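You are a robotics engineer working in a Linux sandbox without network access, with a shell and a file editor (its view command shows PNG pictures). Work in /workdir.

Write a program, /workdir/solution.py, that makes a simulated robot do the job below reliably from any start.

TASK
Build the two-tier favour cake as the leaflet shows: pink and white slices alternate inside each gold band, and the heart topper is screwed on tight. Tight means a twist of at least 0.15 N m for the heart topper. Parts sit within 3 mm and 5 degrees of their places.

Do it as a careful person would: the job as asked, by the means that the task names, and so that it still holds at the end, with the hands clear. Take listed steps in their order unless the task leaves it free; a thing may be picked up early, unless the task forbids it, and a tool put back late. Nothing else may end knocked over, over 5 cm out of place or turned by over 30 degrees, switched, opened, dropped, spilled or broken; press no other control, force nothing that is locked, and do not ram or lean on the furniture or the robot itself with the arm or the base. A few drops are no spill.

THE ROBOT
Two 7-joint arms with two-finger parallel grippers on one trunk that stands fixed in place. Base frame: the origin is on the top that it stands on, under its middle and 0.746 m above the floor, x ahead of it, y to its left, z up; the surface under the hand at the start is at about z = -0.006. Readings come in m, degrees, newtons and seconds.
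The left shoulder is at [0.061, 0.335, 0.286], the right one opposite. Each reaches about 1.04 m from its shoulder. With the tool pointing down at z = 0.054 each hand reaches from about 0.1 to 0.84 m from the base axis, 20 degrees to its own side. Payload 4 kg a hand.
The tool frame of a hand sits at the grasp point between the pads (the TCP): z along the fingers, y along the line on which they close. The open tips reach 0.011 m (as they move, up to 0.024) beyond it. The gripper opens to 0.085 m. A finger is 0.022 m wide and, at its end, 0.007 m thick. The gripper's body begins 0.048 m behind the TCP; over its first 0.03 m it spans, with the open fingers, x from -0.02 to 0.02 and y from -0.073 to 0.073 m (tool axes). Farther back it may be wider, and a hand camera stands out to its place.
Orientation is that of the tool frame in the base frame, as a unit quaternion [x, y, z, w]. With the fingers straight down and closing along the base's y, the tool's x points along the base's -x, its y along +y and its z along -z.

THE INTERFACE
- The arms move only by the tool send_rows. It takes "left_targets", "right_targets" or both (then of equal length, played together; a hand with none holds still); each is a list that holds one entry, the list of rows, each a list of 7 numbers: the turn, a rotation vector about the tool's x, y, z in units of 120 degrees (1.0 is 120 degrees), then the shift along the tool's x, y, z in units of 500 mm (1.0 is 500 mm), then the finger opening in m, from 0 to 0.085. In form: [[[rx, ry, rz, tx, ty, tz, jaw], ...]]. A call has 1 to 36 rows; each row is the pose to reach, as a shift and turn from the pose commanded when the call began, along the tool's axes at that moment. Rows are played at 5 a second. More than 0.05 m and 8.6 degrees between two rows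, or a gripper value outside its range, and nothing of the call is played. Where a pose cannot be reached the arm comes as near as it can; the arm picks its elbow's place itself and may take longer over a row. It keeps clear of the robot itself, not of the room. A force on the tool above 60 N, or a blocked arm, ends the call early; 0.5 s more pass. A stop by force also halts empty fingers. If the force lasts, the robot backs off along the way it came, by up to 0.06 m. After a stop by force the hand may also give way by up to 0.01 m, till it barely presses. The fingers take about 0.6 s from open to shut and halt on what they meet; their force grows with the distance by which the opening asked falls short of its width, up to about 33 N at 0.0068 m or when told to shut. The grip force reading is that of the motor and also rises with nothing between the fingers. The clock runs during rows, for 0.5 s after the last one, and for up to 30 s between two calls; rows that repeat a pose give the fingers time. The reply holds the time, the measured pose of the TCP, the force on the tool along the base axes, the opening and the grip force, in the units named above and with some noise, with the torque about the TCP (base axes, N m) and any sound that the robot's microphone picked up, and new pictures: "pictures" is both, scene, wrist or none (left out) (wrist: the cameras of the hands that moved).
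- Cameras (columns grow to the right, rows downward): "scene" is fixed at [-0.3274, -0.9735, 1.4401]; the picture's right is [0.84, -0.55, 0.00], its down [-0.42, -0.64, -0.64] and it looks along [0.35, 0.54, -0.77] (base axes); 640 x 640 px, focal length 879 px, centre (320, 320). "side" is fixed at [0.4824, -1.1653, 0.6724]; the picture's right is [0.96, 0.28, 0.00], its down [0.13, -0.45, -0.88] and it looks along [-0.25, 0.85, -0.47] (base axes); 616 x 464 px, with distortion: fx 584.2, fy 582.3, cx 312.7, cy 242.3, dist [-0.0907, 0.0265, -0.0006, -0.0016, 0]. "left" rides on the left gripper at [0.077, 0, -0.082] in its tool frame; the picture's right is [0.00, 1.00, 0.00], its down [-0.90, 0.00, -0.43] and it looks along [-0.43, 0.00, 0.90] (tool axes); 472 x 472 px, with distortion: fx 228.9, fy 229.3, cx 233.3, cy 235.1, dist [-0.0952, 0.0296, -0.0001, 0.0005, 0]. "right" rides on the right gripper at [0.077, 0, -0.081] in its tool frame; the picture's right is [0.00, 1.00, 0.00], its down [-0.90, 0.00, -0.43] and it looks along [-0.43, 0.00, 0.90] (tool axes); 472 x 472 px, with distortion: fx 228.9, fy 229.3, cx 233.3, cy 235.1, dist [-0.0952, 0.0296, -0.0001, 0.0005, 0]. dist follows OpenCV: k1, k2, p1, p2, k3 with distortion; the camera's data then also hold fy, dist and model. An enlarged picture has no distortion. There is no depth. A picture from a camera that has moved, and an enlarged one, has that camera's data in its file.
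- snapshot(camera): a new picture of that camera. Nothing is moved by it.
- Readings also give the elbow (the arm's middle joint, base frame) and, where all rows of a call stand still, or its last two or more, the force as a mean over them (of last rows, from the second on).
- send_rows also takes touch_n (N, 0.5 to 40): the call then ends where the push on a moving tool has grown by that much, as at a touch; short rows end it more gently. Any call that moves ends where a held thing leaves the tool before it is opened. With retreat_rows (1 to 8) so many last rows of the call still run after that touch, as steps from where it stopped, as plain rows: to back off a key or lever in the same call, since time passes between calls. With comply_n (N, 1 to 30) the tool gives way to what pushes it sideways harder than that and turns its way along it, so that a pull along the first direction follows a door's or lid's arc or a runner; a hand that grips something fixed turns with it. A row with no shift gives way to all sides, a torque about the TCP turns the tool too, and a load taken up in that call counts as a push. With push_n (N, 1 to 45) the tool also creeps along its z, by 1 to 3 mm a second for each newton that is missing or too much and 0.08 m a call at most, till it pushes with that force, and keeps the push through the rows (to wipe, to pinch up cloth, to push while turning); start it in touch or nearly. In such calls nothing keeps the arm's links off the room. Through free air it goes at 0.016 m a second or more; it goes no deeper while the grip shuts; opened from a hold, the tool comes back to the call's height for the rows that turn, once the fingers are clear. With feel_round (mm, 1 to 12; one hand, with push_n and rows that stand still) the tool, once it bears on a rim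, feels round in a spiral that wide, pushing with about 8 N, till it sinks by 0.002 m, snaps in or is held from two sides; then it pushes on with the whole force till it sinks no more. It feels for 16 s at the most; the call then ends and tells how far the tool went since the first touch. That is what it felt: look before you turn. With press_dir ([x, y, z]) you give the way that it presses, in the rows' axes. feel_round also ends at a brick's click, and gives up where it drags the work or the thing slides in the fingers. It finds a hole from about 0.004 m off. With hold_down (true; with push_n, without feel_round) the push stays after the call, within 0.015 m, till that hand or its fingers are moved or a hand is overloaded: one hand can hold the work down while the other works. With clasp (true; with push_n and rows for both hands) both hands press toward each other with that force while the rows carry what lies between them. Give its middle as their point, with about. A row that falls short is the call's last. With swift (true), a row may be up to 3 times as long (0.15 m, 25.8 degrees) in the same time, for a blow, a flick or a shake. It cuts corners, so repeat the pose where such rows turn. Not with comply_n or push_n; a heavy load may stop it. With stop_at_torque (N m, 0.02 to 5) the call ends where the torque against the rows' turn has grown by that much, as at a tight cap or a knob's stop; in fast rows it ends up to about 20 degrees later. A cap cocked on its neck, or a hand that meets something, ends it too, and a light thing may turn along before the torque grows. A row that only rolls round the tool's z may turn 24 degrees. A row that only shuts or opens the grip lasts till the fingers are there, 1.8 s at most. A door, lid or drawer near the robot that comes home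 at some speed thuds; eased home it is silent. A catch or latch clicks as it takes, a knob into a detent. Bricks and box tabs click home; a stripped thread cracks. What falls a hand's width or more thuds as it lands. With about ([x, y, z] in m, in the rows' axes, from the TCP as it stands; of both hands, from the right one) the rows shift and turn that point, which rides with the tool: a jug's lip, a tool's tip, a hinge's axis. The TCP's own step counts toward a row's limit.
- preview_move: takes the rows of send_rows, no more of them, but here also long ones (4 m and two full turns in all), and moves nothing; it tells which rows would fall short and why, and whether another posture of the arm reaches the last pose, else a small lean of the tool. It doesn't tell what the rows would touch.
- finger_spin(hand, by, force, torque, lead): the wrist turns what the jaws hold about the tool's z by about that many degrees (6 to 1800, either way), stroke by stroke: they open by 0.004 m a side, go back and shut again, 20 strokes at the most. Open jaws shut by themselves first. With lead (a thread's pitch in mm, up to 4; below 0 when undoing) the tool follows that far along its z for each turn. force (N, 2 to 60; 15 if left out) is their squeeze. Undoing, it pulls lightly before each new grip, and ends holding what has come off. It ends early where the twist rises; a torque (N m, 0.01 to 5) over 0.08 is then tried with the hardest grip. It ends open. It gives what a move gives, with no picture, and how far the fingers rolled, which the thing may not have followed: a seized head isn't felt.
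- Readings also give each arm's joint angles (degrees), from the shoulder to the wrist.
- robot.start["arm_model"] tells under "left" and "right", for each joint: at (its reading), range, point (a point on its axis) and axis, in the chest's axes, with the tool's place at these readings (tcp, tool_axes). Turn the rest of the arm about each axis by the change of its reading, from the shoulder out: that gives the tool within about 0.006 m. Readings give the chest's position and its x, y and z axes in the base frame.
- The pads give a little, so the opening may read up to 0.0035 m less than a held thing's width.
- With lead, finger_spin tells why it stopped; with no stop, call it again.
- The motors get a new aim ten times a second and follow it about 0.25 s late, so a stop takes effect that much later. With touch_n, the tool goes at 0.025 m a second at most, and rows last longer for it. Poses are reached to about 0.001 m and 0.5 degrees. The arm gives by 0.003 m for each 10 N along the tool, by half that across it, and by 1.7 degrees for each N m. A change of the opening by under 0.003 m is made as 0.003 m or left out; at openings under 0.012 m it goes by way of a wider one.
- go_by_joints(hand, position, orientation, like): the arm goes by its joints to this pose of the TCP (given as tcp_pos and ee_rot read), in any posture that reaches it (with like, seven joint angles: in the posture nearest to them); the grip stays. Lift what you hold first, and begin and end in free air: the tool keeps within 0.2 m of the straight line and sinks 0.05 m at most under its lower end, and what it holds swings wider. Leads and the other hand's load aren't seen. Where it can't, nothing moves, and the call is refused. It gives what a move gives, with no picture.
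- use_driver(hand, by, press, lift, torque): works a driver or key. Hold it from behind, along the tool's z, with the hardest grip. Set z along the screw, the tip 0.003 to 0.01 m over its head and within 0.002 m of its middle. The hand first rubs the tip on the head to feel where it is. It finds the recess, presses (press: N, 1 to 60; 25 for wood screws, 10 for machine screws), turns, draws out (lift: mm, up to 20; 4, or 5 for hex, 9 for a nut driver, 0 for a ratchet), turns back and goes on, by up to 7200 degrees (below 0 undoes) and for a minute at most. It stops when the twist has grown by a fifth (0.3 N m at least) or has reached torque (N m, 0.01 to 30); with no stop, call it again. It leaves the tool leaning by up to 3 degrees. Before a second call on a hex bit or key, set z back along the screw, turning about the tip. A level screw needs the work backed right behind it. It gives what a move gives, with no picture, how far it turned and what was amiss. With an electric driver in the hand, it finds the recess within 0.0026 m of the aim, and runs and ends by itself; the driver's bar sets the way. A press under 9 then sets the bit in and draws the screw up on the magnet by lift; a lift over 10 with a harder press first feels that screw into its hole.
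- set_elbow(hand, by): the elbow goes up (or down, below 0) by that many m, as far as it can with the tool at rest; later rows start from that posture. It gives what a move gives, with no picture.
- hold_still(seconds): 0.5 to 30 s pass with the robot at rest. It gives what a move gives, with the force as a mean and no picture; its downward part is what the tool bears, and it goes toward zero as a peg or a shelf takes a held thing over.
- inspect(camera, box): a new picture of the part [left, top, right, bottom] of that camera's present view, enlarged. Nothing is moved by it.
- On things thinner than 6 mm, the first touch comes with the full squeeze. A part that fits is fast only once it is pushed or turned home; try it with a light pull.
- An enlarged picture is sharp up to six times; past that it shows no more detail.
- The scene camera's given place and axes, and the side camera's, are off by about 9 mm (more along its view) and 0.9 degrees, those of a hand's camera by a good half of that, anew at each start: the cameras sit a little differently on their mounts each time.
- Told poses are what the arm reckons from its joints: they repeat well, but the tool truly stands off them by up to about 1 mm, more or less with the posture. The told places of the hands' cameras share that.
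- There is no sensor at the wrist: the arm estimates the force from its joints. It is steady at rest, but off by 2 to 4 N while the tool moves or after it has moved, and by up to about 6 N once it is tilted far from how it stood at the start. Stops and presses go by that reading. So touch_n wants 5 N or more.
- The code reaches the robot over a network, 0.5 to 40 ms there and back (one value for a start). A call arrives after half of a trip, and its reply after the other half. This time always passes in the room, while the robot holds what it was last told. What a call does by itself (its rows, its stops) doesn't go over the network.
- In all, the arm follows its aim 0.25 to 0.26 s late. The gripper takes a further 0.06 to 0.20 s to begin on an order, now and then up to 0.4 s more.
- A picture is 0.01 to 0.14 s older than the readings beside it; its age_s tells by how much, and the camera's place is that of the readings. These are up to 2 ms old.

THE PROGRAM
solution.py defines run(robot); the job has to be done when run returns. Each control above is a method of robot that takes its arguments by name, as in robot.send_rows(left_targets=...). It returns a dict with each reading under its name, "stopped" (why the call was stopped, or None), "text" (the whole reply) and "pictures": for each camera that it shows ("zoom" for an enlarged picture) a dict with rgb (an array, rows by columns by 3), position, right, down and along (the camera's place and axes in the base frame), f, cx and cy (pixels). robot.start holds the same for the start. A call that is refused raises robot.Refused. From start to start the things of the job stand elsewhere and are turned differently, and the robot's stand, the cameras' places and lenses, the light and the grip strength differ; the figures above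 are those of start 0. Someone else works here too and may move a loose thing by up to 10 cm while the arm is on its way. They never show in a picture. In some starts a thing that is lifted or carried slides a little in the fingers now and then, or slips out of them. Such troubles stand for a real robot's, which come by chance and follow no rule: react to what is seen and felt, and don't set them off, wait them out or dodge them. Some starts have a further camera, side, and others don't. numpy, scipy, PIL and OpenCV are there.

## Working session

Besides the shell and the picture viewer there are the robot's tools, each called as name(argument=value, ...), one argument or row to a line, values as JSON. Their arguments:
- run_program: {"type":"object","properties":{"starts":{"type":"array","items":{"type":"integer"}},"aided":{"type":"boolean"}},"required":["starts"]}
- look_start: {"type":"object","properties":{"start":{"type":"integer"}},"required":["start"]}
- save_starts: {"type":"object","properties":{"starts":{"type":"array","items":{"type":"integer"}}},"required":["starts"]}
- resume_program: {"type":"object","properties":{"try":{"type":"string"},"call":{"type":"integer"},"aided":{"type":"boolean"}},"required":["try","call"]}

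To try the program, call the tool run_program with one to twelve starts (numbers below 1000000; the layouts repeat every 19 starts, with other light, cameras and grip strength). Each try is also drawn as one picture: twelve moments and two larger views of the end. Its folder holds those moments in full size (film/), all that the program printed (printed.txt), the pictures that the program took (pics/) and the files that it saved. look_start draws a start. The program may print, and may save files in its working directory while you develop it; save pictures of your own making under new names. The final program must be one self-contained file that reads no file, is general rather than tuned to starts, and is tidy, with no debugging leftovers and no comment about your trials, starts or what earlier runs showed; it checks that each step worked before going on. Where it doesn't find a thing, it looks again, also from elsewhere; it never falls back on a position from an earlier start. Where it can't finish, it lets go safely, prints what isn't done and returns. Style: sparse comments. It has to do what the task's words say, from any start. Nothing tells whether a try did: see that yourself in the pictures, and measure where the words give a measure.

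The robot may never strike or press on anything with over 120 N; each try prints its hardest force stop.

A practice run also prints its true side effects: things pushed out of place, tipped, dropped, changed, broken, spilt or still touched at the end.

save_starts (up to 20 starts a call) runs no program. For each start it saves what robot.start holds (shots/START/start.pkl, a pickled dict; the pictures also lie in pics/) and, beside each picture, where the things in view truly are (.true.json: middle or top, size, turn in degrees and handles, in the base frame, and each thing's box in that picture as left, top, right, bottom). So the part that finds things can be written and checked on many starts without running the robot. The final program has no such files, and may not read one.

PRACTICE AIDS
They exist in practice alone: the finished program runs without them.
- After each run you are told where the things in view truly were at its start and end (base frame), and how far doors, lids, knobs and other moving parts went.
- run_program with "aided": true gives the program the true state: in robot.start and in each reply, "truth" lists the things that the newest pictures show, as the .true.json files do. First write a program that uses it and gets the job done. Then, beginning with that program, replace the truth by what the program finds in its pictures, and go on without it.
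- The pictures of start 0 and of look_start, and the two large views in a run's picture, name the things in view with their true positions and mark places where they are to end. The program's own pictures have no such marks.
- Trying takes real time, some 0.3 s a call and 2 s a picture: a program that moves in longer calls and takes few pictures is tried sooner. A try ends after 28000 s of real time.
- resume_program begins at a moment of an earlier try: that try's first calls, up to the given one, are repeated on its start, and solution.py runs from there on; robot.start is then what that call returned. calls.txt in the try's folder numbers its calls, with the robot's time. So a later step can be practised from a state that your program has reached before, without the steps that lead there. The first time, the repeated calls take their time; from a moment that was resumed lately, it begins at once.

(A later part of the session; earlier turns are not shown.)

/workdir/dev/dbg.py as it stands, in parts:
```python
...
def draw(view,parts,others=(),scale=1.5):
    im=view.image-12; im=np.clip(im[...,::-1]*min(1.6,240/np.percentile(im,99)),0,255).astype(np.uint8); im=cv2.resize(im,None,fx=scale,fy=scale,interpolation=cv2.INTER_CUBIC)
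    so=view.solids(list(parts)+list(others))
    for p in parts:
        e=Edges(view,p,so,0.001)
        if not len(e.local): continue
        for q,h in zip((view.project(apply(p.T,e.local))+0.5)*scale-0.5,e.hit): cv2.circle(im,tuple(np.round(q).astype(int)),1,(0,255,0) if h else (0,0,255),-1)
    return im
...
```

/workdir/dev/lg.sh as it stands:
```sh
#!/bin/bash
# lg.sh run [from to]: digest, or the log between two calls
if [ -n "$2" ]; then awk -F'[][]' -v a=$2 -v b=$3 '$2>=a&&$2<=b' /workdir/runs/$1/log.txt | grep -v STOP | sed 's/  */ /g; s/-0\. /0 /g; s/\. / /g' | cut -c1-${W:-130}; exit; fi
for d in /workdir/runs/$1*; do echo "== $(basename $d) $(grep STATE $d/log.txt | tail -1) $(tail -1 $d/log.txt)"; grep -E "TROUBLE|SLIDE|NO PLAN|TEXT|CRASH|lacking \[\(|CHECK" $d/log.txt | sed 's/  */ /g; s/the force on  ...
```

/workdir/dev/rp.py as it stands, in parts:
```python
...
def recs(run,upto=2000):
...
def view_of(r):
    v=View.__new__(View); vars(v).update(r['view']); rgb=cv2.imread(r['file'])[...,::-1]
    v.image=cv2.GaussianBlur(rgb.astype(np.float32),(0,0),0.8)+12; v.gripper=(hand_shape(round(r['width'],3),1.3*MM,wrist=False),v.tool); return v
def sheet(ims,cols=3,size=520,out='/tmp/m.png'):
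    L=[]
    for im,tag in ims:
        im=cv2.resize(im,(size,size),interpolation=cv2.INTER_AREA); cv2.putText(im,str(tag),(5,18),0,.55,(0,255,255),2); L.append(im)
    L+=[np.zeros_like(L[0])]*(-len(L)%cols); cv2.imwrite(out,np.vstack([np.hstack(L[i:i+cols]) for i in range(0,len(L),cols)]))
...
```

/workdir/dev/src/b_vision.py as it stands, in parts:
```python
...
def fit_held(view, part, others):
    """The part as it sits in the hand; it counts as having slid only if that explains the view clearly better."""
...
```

resume_program(
  try="017_start6",
  call=52,
)

```text
start 6: the program ran to its end; ended at 724 s after 387 calls; force stops 0; side effects: none; picture: runs/018_start6/film.png
truly, at the start (base frame, m): cake board middle [0.286, 0.047, 0.073], turned -100.0 degrees; long white pillar middle [0.287, -0.355, 0.03], turned -65.0 degrees; large gold band middle [0.379, -0.188, 0.007], turned -100.0 degrees; silver tier plate middle [0.472, 0.103, 0.008], turned -102.0 degrees; short pink pillar middle [0.154, -0.339, 0.015], turned -76.0 degrees; small gold band middle [0.363, -0.204, 0.006], turned -92.0 degrees; large pink cake slice middle [0.22, 0.202, 0.026], turned -102.0 degrees; large white cake slice middle [0.188, 0.419, 0.026], turned -77.0 degrees; large pink cake slice middle [0.263, 0.314, 0.026], turned -100.0 degrees; large white cake slice middle [0.36, 0.186, 0.026], turned -105.0 degrees; large pink cake slice middle [0.385, 0.395, 0.026], turned -67.0 degrees; large white cake slice middle [0.348, 0.274, 0.026], turned -102.0 degrees; large pink cake slice middle [0.448, 0.259, 0.026], turned -109.0 degrees; large white cake slice middle [0.496, 0.348, 0.026], turned -126.0 degrees; small pink cake slice middle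 [0.185, -0.154, 0.021], turned -101.0 degrees; small white cake slice middle [0.098, 0.037, 0.021], turned -64.0 degrees
truly, at the end (base frame, m): cake board middle [0.287, 0.048, 0.073], turned -100.0 degrees; long white pillar middle [0.286, 0.048, 0.047], turned -67.0 degrees; large gold band middle [0.288, 0.047, 0.02], turned 20.0 degrees; silver tier plate middle [0.286, 0.049, 0.091], turned 47.0 degrees; short pink pillar middle [0.288, 0.048, 0.121], turned -139.0 degrees; small gold band middle [0.286, 0.048, 0.093], turned 22.0 degrees; large pink cake slice middle [0.288, 0.001, 0.043], turned 180.0 degrees; large white cake slice middle [0.254, 0.013, 0.043], turned 135.0 degrees; large pink cake slice middle [0.241, 0.047, 0.043], turned 90.0 degrees; large white cake slice middle [0.32, 0.081, 0.043], turned -45.0 degrees; large pink cake slice middle [0.287, 0.094, 0.043], turned 0.0 degrees; large white cake slice middle [0.321, 0.015, 0.043], turned -135.0 degrees; large pink cake slice middle [0.333, 0.048, 0.043], turned -90.0 degrees; large white cake slice middle [0.255, 0.081, 0.043], turned 45.0 degrees; small pink cake slice middle [0.27, 0.077, 0.111], turned 31.0 degrees; small white cake slice middle [0.303, 0.077, 0.111], turned -29.0 degrees
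```

```bash
cd /workdir/dev; ls ../runs | tail -1; ./lg.sh 018; grep -E "UNWIND|elbow" ../runs/018*/log.txt | sed 's/  */ /g' | head
```

```text
018_start6
== 018_start6 [439] STATE 439 1 20 [439] real 759 cpu 46
[96] TEXT left hand out of reach, approached as far as the arm can: row 1
[118] TEXT left hand out of reach, approached as far as the arm can: row 1
[299] held gold small band d [ 7.3 0.4 -5.3] [-0.7 0.3 4.6] m 0.94 s 0.56 SLIDE
[309] TEXT right hand out of reach, approached as far as the arm can: row 1
[387] TROUBLE the right hand did not get there (stopped in row 7 (right hand): touch
[390] held white small slice d [-4.2 -0. -1.1] [-0. 11.6 -0. ] m 0.93 s 0.68 SLIDE
[54] UNWIND [-50. 11.2 -5.6 95.4 1. 73.4 44.4] [ 329.7 -600.4 299.7]
[96] elbow [ 13. 34. -59. 115. 32. 61. -25.] [ 35. 23. -26. 116. 14. 54. -4.] [-0.1 0.4 -0.5] [0. 0. 0.]
[118] elbow [ 49. 32. -37. 107. 38. 64. 30.] [ 62. 28. -17. 108. 28. 59. 40.] [-0. 0.1 -0.1] [ 0.1 0. -0. ]
[309] elbow [ 53. 47. -53. 94. 51. 96. 19.] [82. 35. -2. 96. 29. 77. 42.] [-0.2 0.1 0.1] [ 0. 0.1 -0.1]
```

```bash
cd /workdir/dev; tail -1 ../runs/018_start6/calls.txt; ./lg.sh 018_start6 287 307;  ./lg.sh 018_start6 371 398; cat > t.py <<'E'
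from rp import *
ims=[]
for r in recs('018_start6'):
    if r['n'] in (297,299,382,384,390,379,439,385):
        v=view_of(r); p=r['part']
        if r['who']=='measure_held': p=fit_held(v,p,r['others'])
        ims.append((draw(v,[p],r['others']),f"{r['n']} {r['who']}"))
sheet(ims,4,450)
E
OMP_NUM_THREADS=1 python t.py
```

```text
439 723.6 s inspect
[289] measure pink short pillar at [286.7 48.7 102.5] d [0.3 0.6 0 ] [0 0 0.] m 1.00 s 0.86
[289] STATE 289 8 13
[290] PLAN gold small band right from [ 363.4 -203.3] to [287.2 48.7 84.5] 135 facing 0 tilt -36 cost 2.1
[293] measure gold small band at [ 362.7 -203.8 -3.8] d [-0.8 -0.5 -0.3] [0 0 0.] m 1.00 s 1.00
[295] measure gold small band at [ 362.8 -203.5 -3.8] d [ 0.1 0.2 0 ] [0 0 0.] m 0.94 s 0.88
[296] guarded False err [ 0.6 -0.2 -0.4] [ 1.3 -0.9 -0.1]
[297] jaws 0.0 2.7 31.3 [ 1.3 -0.9 -0.1]
[299] held gold small band d [ 7.3 0.4 -5.3] [-0.7 0.3 4.6] m 0.94 s 0.56 SLIDE
[301] held gold small band d [-0.1 0.1 0 ] [ 0 0 -0.2] m 0.87 s 0.56 
[302] measure_cake white cake board at [286.5 47.5 -3.6] d [ 0.1 -0.5 0 ] [0 0 -0.] m 0.77 s 0.14
[302] measure_cake white tier plate at [286.6 48.1 78.8] d [-0.7 -0.1 -0.1] [0 0 -0.] m 0.69 s 0.46
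[304] guarded False err [0.4 0.4 0.3] [ 2.9 -0.2 -0.2]
[305] jaws 7.7 8.1 0.1 [ 3 -0.1 0 ]
[372] PLAN white small slice right from [ 240.9 -176.4] to [251.1 48.8 87.6] 180 facing 0 tilt -18 cost 0.8
[375] measure white small slice at [ 240.1 -176.3 -4.4] d [-0.8 0.1 -1.2] [0 0 -0.] m 0.94 s 0.98
[377] measure white small slice at [ 239.9 -176.1 -4.1] d [-0.2 0.2 0.3] [0 0 0.2] m 0.89 s 0.89
[378] guarded False err [ 0.2 -0.6 -0.4] [ 3.8 -1.8 -1.3]
[379] jaws 0.0 15.9 37.2 [ 3.4 -2.2 -1.7]
[381] held white small slice d [-0.5 0.1 0.5] [-0.1 0 0.1] m 0.92 s 0.68 
[384] held white small slice d [-0.3 0 0.3] [0 0.2 0 ] m 0.94 s 0.68 
[385] measure_cake white cake board at [286.4 47.6 -3.6] d [-0.1 -0.5 0 ] [0 0 -0.] m 0.68 s 0.21
[385] measure_cake white cake board at [295.4 48.1 -3.5] d [ 1.8 -0.1 0 ] [0 0 0.] m 0.36 s 0.20
[385] measure_cake white cake board at [291.2 54.8 -3.5] d [ 1.2 0.6 0 ] [ 0 0 0.] m 0.28 s 0.20
[385] measure_cake white cake board at [284.1 51.4 -3.5] d [ 1 -2.8 0 ] [ 0 0 0.] m 0.29 s 0.19
[385] measure_cake white cake board at [283.9 47.4 -3.5] d [ 4.4 -0.8 0 ] [0 0 -0.] m 0.47 s 0.19
[385] measure_cake white cake board at [284.6 43.9 -3.5] d [1.5 1.8 0 ] [0 0 0.] m 0.25 s 0.19
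[385] measure_cake white cake board at [290.8 41.8 -3.5] d [ 0.8 -0.2 0 ] [ 0 0 0.] m 0.29 s 0.20
[385] measure_cake white cake board at [301.6 47.3 -3.5] d [ 1 -0.9 0 ] [0 0 0.] m 0.83 s 0.20
[385] measure_cake white tier plate at [302 48.1 78.8] d [0.8 0.2 0 ] [0 0 -0.] m 0.42 s 0.21
[385] measure_cake gold small band at [301.5 47.8 83.4] d [ 0.2 -0.1 0 ] [0 0 0.] m 0.22 s 0.51
[387] guarded True err [-8.4 0.5 21.5] [-1.7 0.7 -1.7]
[387] TROUBLE the right hand did not get there (stopped in row 7 (right hand): the force on the tool changed by as much as was ask
[390] held white small slice d [-4.2 0 -1.1] [0 11.6 0 ] m 0.93 s 0.68 SLIDE
[391] measure_cake white cake board at [301.8 49.1 -3.5] d [0.2 1.9 0 ] [0 0 -0.] m 0.45 s 0.19
[391] measure_cake white cake board at [307.5 47.1 -3.5] d [-1 -0.1 0 ] [0 0 0.] m 0.46 s 0.20
[391] measure_cake white cake board at [305.3 52.2 -3.5] d [ 0.2 -1.1 0 ] [0 0 -0.] m 0.27 s 0.20
[391] measure_cake white cake board at [298.3 53.1 -3.5] d [ 0.3 -0.2 0 ] [0 0 -0.] m 0.17 s 0.20
[391] measure_cake white cake board at [295.3 46.5 -3.5] d [ 0.7 -0.8 0 ] [ 0 0 0.] m 0.42 s 0.21
[391] measure_cake white cake board at [298 40.9 -3.5] d [0 -0.3 0 ] [0 0 -0.] m 0.29 s 0.20
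[391] measure_cake white cake board at [305.7 42.1 -3.5] d [ 0.7 0.9 0 ] [ 0 0 0.] m 0.28 s 0.20
[391] measure_cake white cake board at [313 48.8 -3.5] d [-2.6 1.6 0 ] [0 0 -0.] m 0.11 s 0.28
[391] measure_cake white cake board at [312.7 53.1 -3.5] d [-1 -1.2 0 ] [0 0 -0.] m 0.27 s 0.20
[391] measure_cake white cake board at [308.2 58.7 -3.5] d [-0.4 -0.7 0 ] [0 0 0.] m 0.19 s 0.20
[391] measure_cake white cake board at [301.6 60.6 -3.5] d [ 0.1 -0.7 0 ] [0 0 0.] m 0.28 s 0.21
[391] measure_cake white cake board at [295.4 58.7 -3.5] d [ 0.8 -0.7 0 ] [ 0 0 0.] m 0.23 s 0.21
[391] measure_cake white cake board at [290.5 55.2 -3.5] d [ 1.1 1 0 ] [ 0 0 -0.] m 0.23 s 0.19
[391] measure_cake white cake board at [286.8 47.6 -3.5] d [-0.7 0.3 0 ] [0 0 0.] m 0.73 s 0.17
[391] measure_cake white tier plate at [285.8 48.8 78.7] d [-1.5 0.4 0 ] [ 0 0 0.] m 0.80 s 0.21
[391] measure_cake gold small band at [285.9 48.7 83.3] d [-0.9 0.5 -0.1] [0 0 -0.] m 0.98 s 0.54
[393] guarded False err [ 1.2 -0.3 -0.1] [1 0.3 0.1]
[394] guarded False err [ 0.6 0.5 -0.2] [ 1.1 -0.8 -0.1]
[395] jaws 20.9 20.5 0.1 [ 1 -0.8 -0.1]
[398] measure white small slice at [251.2 49.2 85.4] d [ 0.6 0.4 -2.1] [ 0 0 -0.2] m 0.97 s 0.81
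[398] STATE 398 3 18
```

View /tmp/m.png

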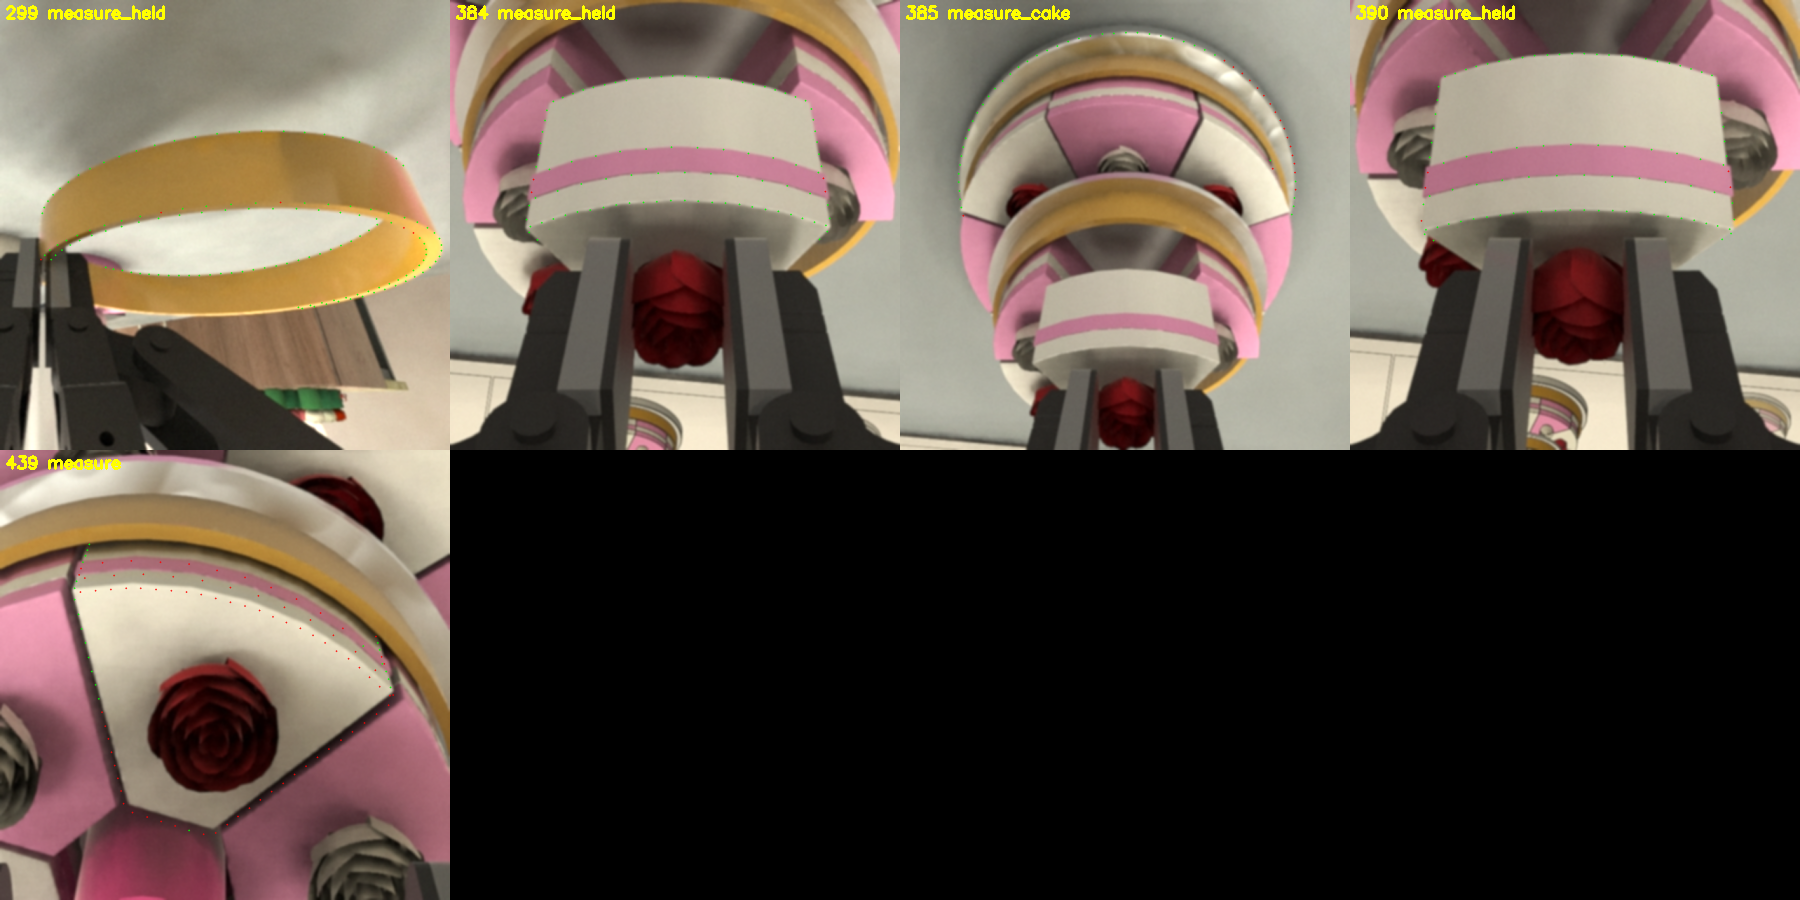

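```bash
cd /workdir/dev; ls; wc -l src/*.py; cat src/a_geometry.py
```

```text
a.txt
b.txt
base.py
build.py
cal0.pkl
cal1.pkl
cal12.pkl
cal13.pkl
cal17.pkl
cal2.pkl
cal3.pkl
cal4.pkl
cal5.pkl
cal6.pkl
cal7.pkl
cal9.pkl
dbg.py
eyes0.pkl
eyes1.pkl
g1.py
g2.py
g3.py
geo.py
hook.py
lg.sh
lib.py
mont.py
rp.py
scenes_a.png
scenes_b.png
src
t.py
t1.py
t2.py
t3.py
t4.py
t5.py
t6.py
t7.py
tb.py
tp.py
truth.py
v.png
v0.png
v1.png
v12.png
v13.png
v17.png
v2.png
v3.png
v4.png
v5.png
v6.png
v7.png
v9.png
v_left.png
v_right.png
x.py
x1.py
x2.py
  290 src/a_geometry.py
  351 src/b_vision.py
  171 src/c_arm.py
   78 src/d_plan.py
  428 src/e_job.py
 1318 total
"""Builds the two-tier favour cake, guided by the two hand cameras."""
from collections import Counter
from contextlib import suppress
from dataclasses import dataclass, replace
from functools import cache
from itertools import product

import cv2
import numpy as np
from scipy import ndimage
from scipy.optimize import linear_sum_assignment
from scipy.spatial.transform import Rotation

MM = 0.001
DEG = np.pi / 180
UP = np.array([0.0, 0.0, 1.0])


# ---------------------------------------------------------------- poses

def pose(p=(0, 0, 0), rot=(0, 0, 0)):
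    T = np.eye(4)
    T[:3, :3] = Rotation.from_rotvec(rot).as_matrix()
    T[:3, 3] = p
    return T


def shift(x=0.0, y=0.0, z=0.0):
    return pose((x, y, z))


def spin(angle):
    return pose(rot=(0, 0, angle))


def inv(T):
    out = np.eye(4)
    out[:3, :3] = T[:3, :3].T
    out[:3, 3] = -T[:3, :3].T @ T[:3, 3]
    return out


def apply(T, points):
    return np.asarray(points) @ T[:3, :3].T + T[:3, 3]


def rotvec(T):
    return Rotation.from_matrix(T[:3, :3]).as_rotvec()


def heading(T):
    return np.arctan2(T[1, 0], T[0, 0])


def lean(T):
    return np.arccos(np.clip(T[2, 2], -1, 1))


def wrap(angle, period=2 * np.pi):
    return (angle + period / 2) % period - period / 2


def apart(A, B):
    return np.linalg.norm(A[:2, 3] - B[:2, 3])


def unit(v):
    return v / np.linalg.norm(v, axis=-1, keepdims=True)


def circle(radius, count):
    a = np.arange(count) * 2 * np.pi / count
    return radius * np.stack([np.cos(a), np.sin(a)], 1)


def at_height(xy, z):
    return np.c_[xy, np.full(len(xy), z)]


# ---------------------------------------------------------------- shapes

TOP, SIDE, FOOT, STRIPE = range(4)


class Shape:
    """Convex blocks, for hiding and clearance, and the edges that a camera sees of them."""

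    def __init__(self):
        self.blocks = []
        self.cloud = np.zeros((0, 3))
        self.edges = np.zeros((0, 13))  # point, tangent, the two faces' normals, sort
        self.barrels = []

    def block(self, polygon, z0, z1, frame=np.eye(4)):
        polygon = np.asarray(polygon, float)
        side = np.roll(polygon, -1, 0) - polygon
        normals = at_height(unit(np.c_[side[:, 1], -side[:, 0]]), 0)
        offsets = np.r_[(normals[:, :2] * polygon).sum(1), z1, -z0]
        turned = np.vstack([normals, UP, -UP]) @ frame[:3, :3].T
        self.blocks.append(np.c_[turned, -offsets - turned @ frame[:3, 3]])
        levels = np.linspace(z0, z1, 2 + int((z1 - z0) / (12 * MM)))
        outline = np.vstack([polygon, (polygon + side / 2)[np.linalg.norm(side, axis=1) > 15 * MM]])
        self.cloud = np.vstack([self.cloud] + [apply(frame, at_height(outline, z)) for z in levels])
        return normals

    def box(self, x, y, z):
        self.block([(x[0], y[0]), (x[1], y[0]), (x[1], y[1]), (x[0], y[1])], *z)
        return self

    def add_edges(self, points, tangents, face_a, face_b, sort, frame=np.eye(4)):
        turned = [np.broadcast_to(v, points.shape) @ frame[:3, :3].T for v in (tangents, face_a, face_b)]
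        rows = np.column_stack([apply(frame, points), *turned, np.full(len(points), sort)])
        self.edges = np.vstack([self.edges, rows])

    def rim(self, radius, z, sort, face=UP, hole=False):
        out = at_height(circle(-1.0 if hole else 1.0, int(20 + radius / MM)), 0)
        points = out * (-radius if hole else radius) + z * UP
        self.add_edges(points, np.cross(UP, out), face, out, sort)

    def prism(self, polygon, z0, z1, frame=np.eye(4), sorts=(TOP, FOOT), stripe=None):
        polygon = np.asarray(polygon, float)
        normals = self.block(polygon, z0, z1, frame)
        for a, b, out, before in zip(polygon, np.roll(polygon, -1, 0), normals, np.roll(normals, 1, 0)):
            count = max(2, int(np.linalg.norm(b - a) / (2.2 * MM)))
            xy = a + (b - a) * (np.arange(count)[:, None] + 0.5) / count
            along = np.cross(UP, out)
            self.add_edges(at_height(xy, z1), along, UP, out, sorts[0], frame)
            self.add_edges(at_height(xy, z0), along, -UP, out, sorts[1], frame)
            if stripe:
                self.add_edges(at_height(xy[::2], stripe[0]) + 0.3 * MM * out, -along, out, out, STRIPE)
                self.add_edges(at_height(xy[1::2], stripe[1]), along, out, out, STRIPE)
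            if out @ before < 0.7 and z1 - z0 > 10 * MM:
                points = np.r_[a, 0] + np.linspace(z0 + 2 * MM, z1 - 2 * MM, 10)[:, None] * UP
                self.add_edges(points, UP, out, before, SIDE, frame)
        return self

    def cylinder(self, radius, z0, z1, hole=0.0, foot=True, top=TOP):
        outer = circle(radius, 12 if radius < 20 * MM else 24 if hole else 32)
        if hole:
            inner = outer * (hole + 0.15 * MM) / radius
            for i in range(len(outer)):
                self.block([inner[i - 1], outer[i - 1], outer[i], inner[i]], z0, z1)
        else:
            self.block(outer, z0, z1)
        for r in {radius, hole} - {0.0}:
            self.rim(r, z1, top, UP, r == hole)
            if foot:
                self.rim(r, z0, FOOT, -UP, r == hole)
        if z1 - z0 > 12 * MM and radius < 20 * MM:
            self.barrels.append((radius, z0, z1))
        self.cloud = np.unique(self.cloud, axis=0)
        return self

    def outline(self, eye):
        """The edges that face a camera at eye: points, tangents and sorts."""
        e = self.edges
        sight = unit(eye - e[:, :3])
        a, b = (sight * e[:, 6:9]).sum(1), (sight * e[:, 9:12]).sum(1)
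        bore = (e[:, :2] * e[:, 9:11]).sum(1) < 0
        keep = np.maximum(a, b) > np.where(bore, 0, np.take([0.05, 0.08, 0.08, 0.08], e[:, 12].astype(int)))
        rows = [e[keep][:, [0, 1, 2, 3, 4, 5, 12]]]
        for radius, z0, z1 in self.barrels:
            distance = np.hypot(eye[0], eye[1])
            if distance > 1.5 * radius:
                for sign in (-1, 1):
                    angle = np.arctan2(eye[1], eye[0]) + sign * np.arccos(radius / distance)
                    line = np.tile([radius * np.cos(angle), radius * np.sin(angle), 0, 0, 0, 1, SIDE],
                                   (int((z1 - z0) / (3.5 * MM)), 1))
                    line[:, 2] = np.linspace(z0 + 2 * MM, z1 - 2 * MM, len(line))
                    rows.append(line)
        rows = np.vstack(rows)
        return rows[:, :3], rows[:, 3:6], rows[:, 6]


class Solids:
    """Shapes at their poses, to test sight lines and clearance against."""

    def __init__(self, placed):
        blocks = [block @ inv(T) for shape, T in placed for block in shape.blocks]
        self.planes = np.vstack(blocks) if blocks else np.array([[0, 0, 1.0, 10.0]])
        self.first = np.cumsum([0] + [len(b) for b in blocks[:-1]])

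    def distance(self, points):
        outside = points @ self.planes[:, :3].T + self.planes[:, 3]
        return np.maximum.reduceat(outside, self.first, axis=1).min(1)

    def hide(self, points, eye):
        sight = eye - points
        start = points + 1.5 * MM * unit(sight)
        outside = start @ self.planes[:, :3].T + self.planes[:, 3] + 0.2 * MM
        rate = sight @ self.planes[:, :3].T + 1e-12
        t = -outside / rate
        enter = np.maximum.reduceat(np.where(rate < 0, t, 0), self.first, axis=1)
        leave = np.minimum.reduceat(np.where(rate > 0, t, 1), self.first, axis=1)
        return (enter < leave).any(1)


@dataclass(eq=False)
class Kind:
    name: str
    shape: Shape
    height: float  # of the face that it is known by
    radius: float  # of its footprint
    period: float  # the turn after which it looks the same; 0 if round


ROD_TOP = 153 * MM
ROSE_HEIGHT = 16 * MM


def slice_kind(name, outer, tip_width, half_angle, height, rose_at, rose_radius):
    angles = np.linspace(-half_angle, half_angle, 7)
    arc = outer * np.stack([np.cos(angles), np.sin(angles)], 1)
    polygon = np.vstack([(13 * MM, -tip_width / 2), arc, (13 * MM, tip_width / 2)]) - (rose_at, 0)
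    shape = Shape().prism(polygon, 0, height, stripe=(0.62 * height, 0.8 * height))
    shape.block(circle(rose_radius + 0.2 * MM, 12), height, height + ROSE_HEIGHT)
    kind = Kind(name, shape, height, 0.85 * np.linalg.norm(polygon, axis=1).mean(), 2 * np.pi)
    kind.rose_at, kind.rose_radius = rose_at, rose_radius
    return kind


def pillar_kind(name, height):
    return Kind(name, Shape().cylinder(12 * MM, 0, height, hole=4.5 * MM), height, 12 * MM, 0)


def band_kind(name, inner, outer, height):
    return Kind(name, Shape().cylinder(outer, 0, height, hole=inner), height, (inner + outer) / 2, 0)


def topper_kind():
    half = np.array([(2, 21), (14, 32.5), (16.6, 36.3), (17.5, 40.5), (16.5, 44.5), (13.9, 47.4), (10.1, 48.9),
                     (6.2, 48.7)]) * MM
    shape = Shape().cylinder(13.45 * MM, 0, 16 * MM)
    shape.prism(np.vstack([half, half[::-1] * (-1, 1)]), -2.9 * MM, 2.9 * MM, pose(rot=(np.pi / 2, 0, 0)),
                sorts=(SIDE, SIDE))
    shape.edges = shape.edges[(abs(shape.edges[:, 0]) > 6 * MM) | (shape.edges[:, 2] < 45 * MM)]
    return Kind("heart topper", shape, 48.5 * MM, 15 * MM, np.pi)


BOARD = Kind("cake board", Shape().cylinder(92 * MM, 0, 12 * MM, foot=False)
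             .cylinder(80.6 * MM, 12 * MM, 16 * MM, foot=False)
             .cylinder(3.8 * MM, 16 * MM, ROD_TOP - 1 * MM, foot=False, top=FOOT), 16 * MM, 92 * MM, 0)
PLATE = Kind("tier plate", Shape().cylinder(62 * MM, 0, 5 * MM, foot=False)
             .cylinder(52.8 * MM, 5 * MM, 8 * MM, foot=False)
             .cylinder(12 * MM, 8 * MM, 23 * MM, hole=4.5 * MM, foot=False), 8 * MM, 62 * MM, 0)
LONG_PILLAR = pillar_kind("long pillar", 66 * MM)
SHORT_PILLAR = pillar_kind("short pillar", 36 * MM)
LARGE_BAND = band_kind("large band", 81.7 * MM, 84.5 * MM, 20 * MM)
SMALL_BAND = band_kind("small band", 53.8 * MM, 56.6 * MM, 18 * MM)
LARGE_SLICE = slice_kind("large slice", 79.5 * MM, 9.9 * MM, 22.2 * DEG, 42 * MM, 53.5 * MM, 11 * MM)
SMALL_SLICE = slice_kind("small slice", 51.5 * MM, 14.2 * MM, 29.55 * DEG, 32 * MM, 34.8 * MM, 9.4 * MM)
TOPPER = topper_kind()
SLICES = (LARGE_SLICE, SMALL_SLICE)
BANDS = (LARGE_BAND, SMALL_BAND)
PILLARS = (LONG_PILLAR, SHORT_PILLAR)
KINDS = (BOARD, PLATE, *BANDS, *SLICES, *PILLARS, TOPPER)


@dataclass(eq=False)
class Part:
    kind: Kind
    T: np.ndarray
    colour: str = ""
    match: float = 0.0
    in_hand: bool = False

    def __str__(self):
        return f"{self.colour} {self.kind.name}".strip()


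def tip_reach(opening):
    return np.sqrt((57.1 * MM) ** 2 - (opening / 2 - 5 * MM) ** 2) - 32.4 * MM


@cache
def hand_shape(opening, spare=0.0, wrist=True):
    """The hand in the tool frame; without the wrist, just what its own camera sees of it."""
    shape, tip, y = Shape(), tip_reach(opening) / MM, opening / MM / 2
    boxes = [((-20, 20), (-40, 40), (-80, -48))]
    for s in (-1, 1):
        boxes += [((-11, 11), (s * y, s * (y + 7.2)), (tip - 40, tip)),
                  ((-11, 11), (s * y, s * (y + 14.5)), (tip - 40, tip - 6.5)),
                  ((-14, 14), (s * min(y, 20), s * (y + 30)), (tip - 52, tip - 35)),
                  ((-20, 20), (s * min(y, 20), s * min(y + 53, 76)), (-80, tip - 50))]
    if wrist:
        boxes += [((-55, 97), (-28, 28), (-115, -82)), ((-40, 40), (-42, 42), (-115, -80)),
                  ((-55, 85), (-56, 56), (-330, -115))]
    for box in boxes:
        shape.box(*(np.sort(box) * MM + (-spare, spare)))
    return shape
```

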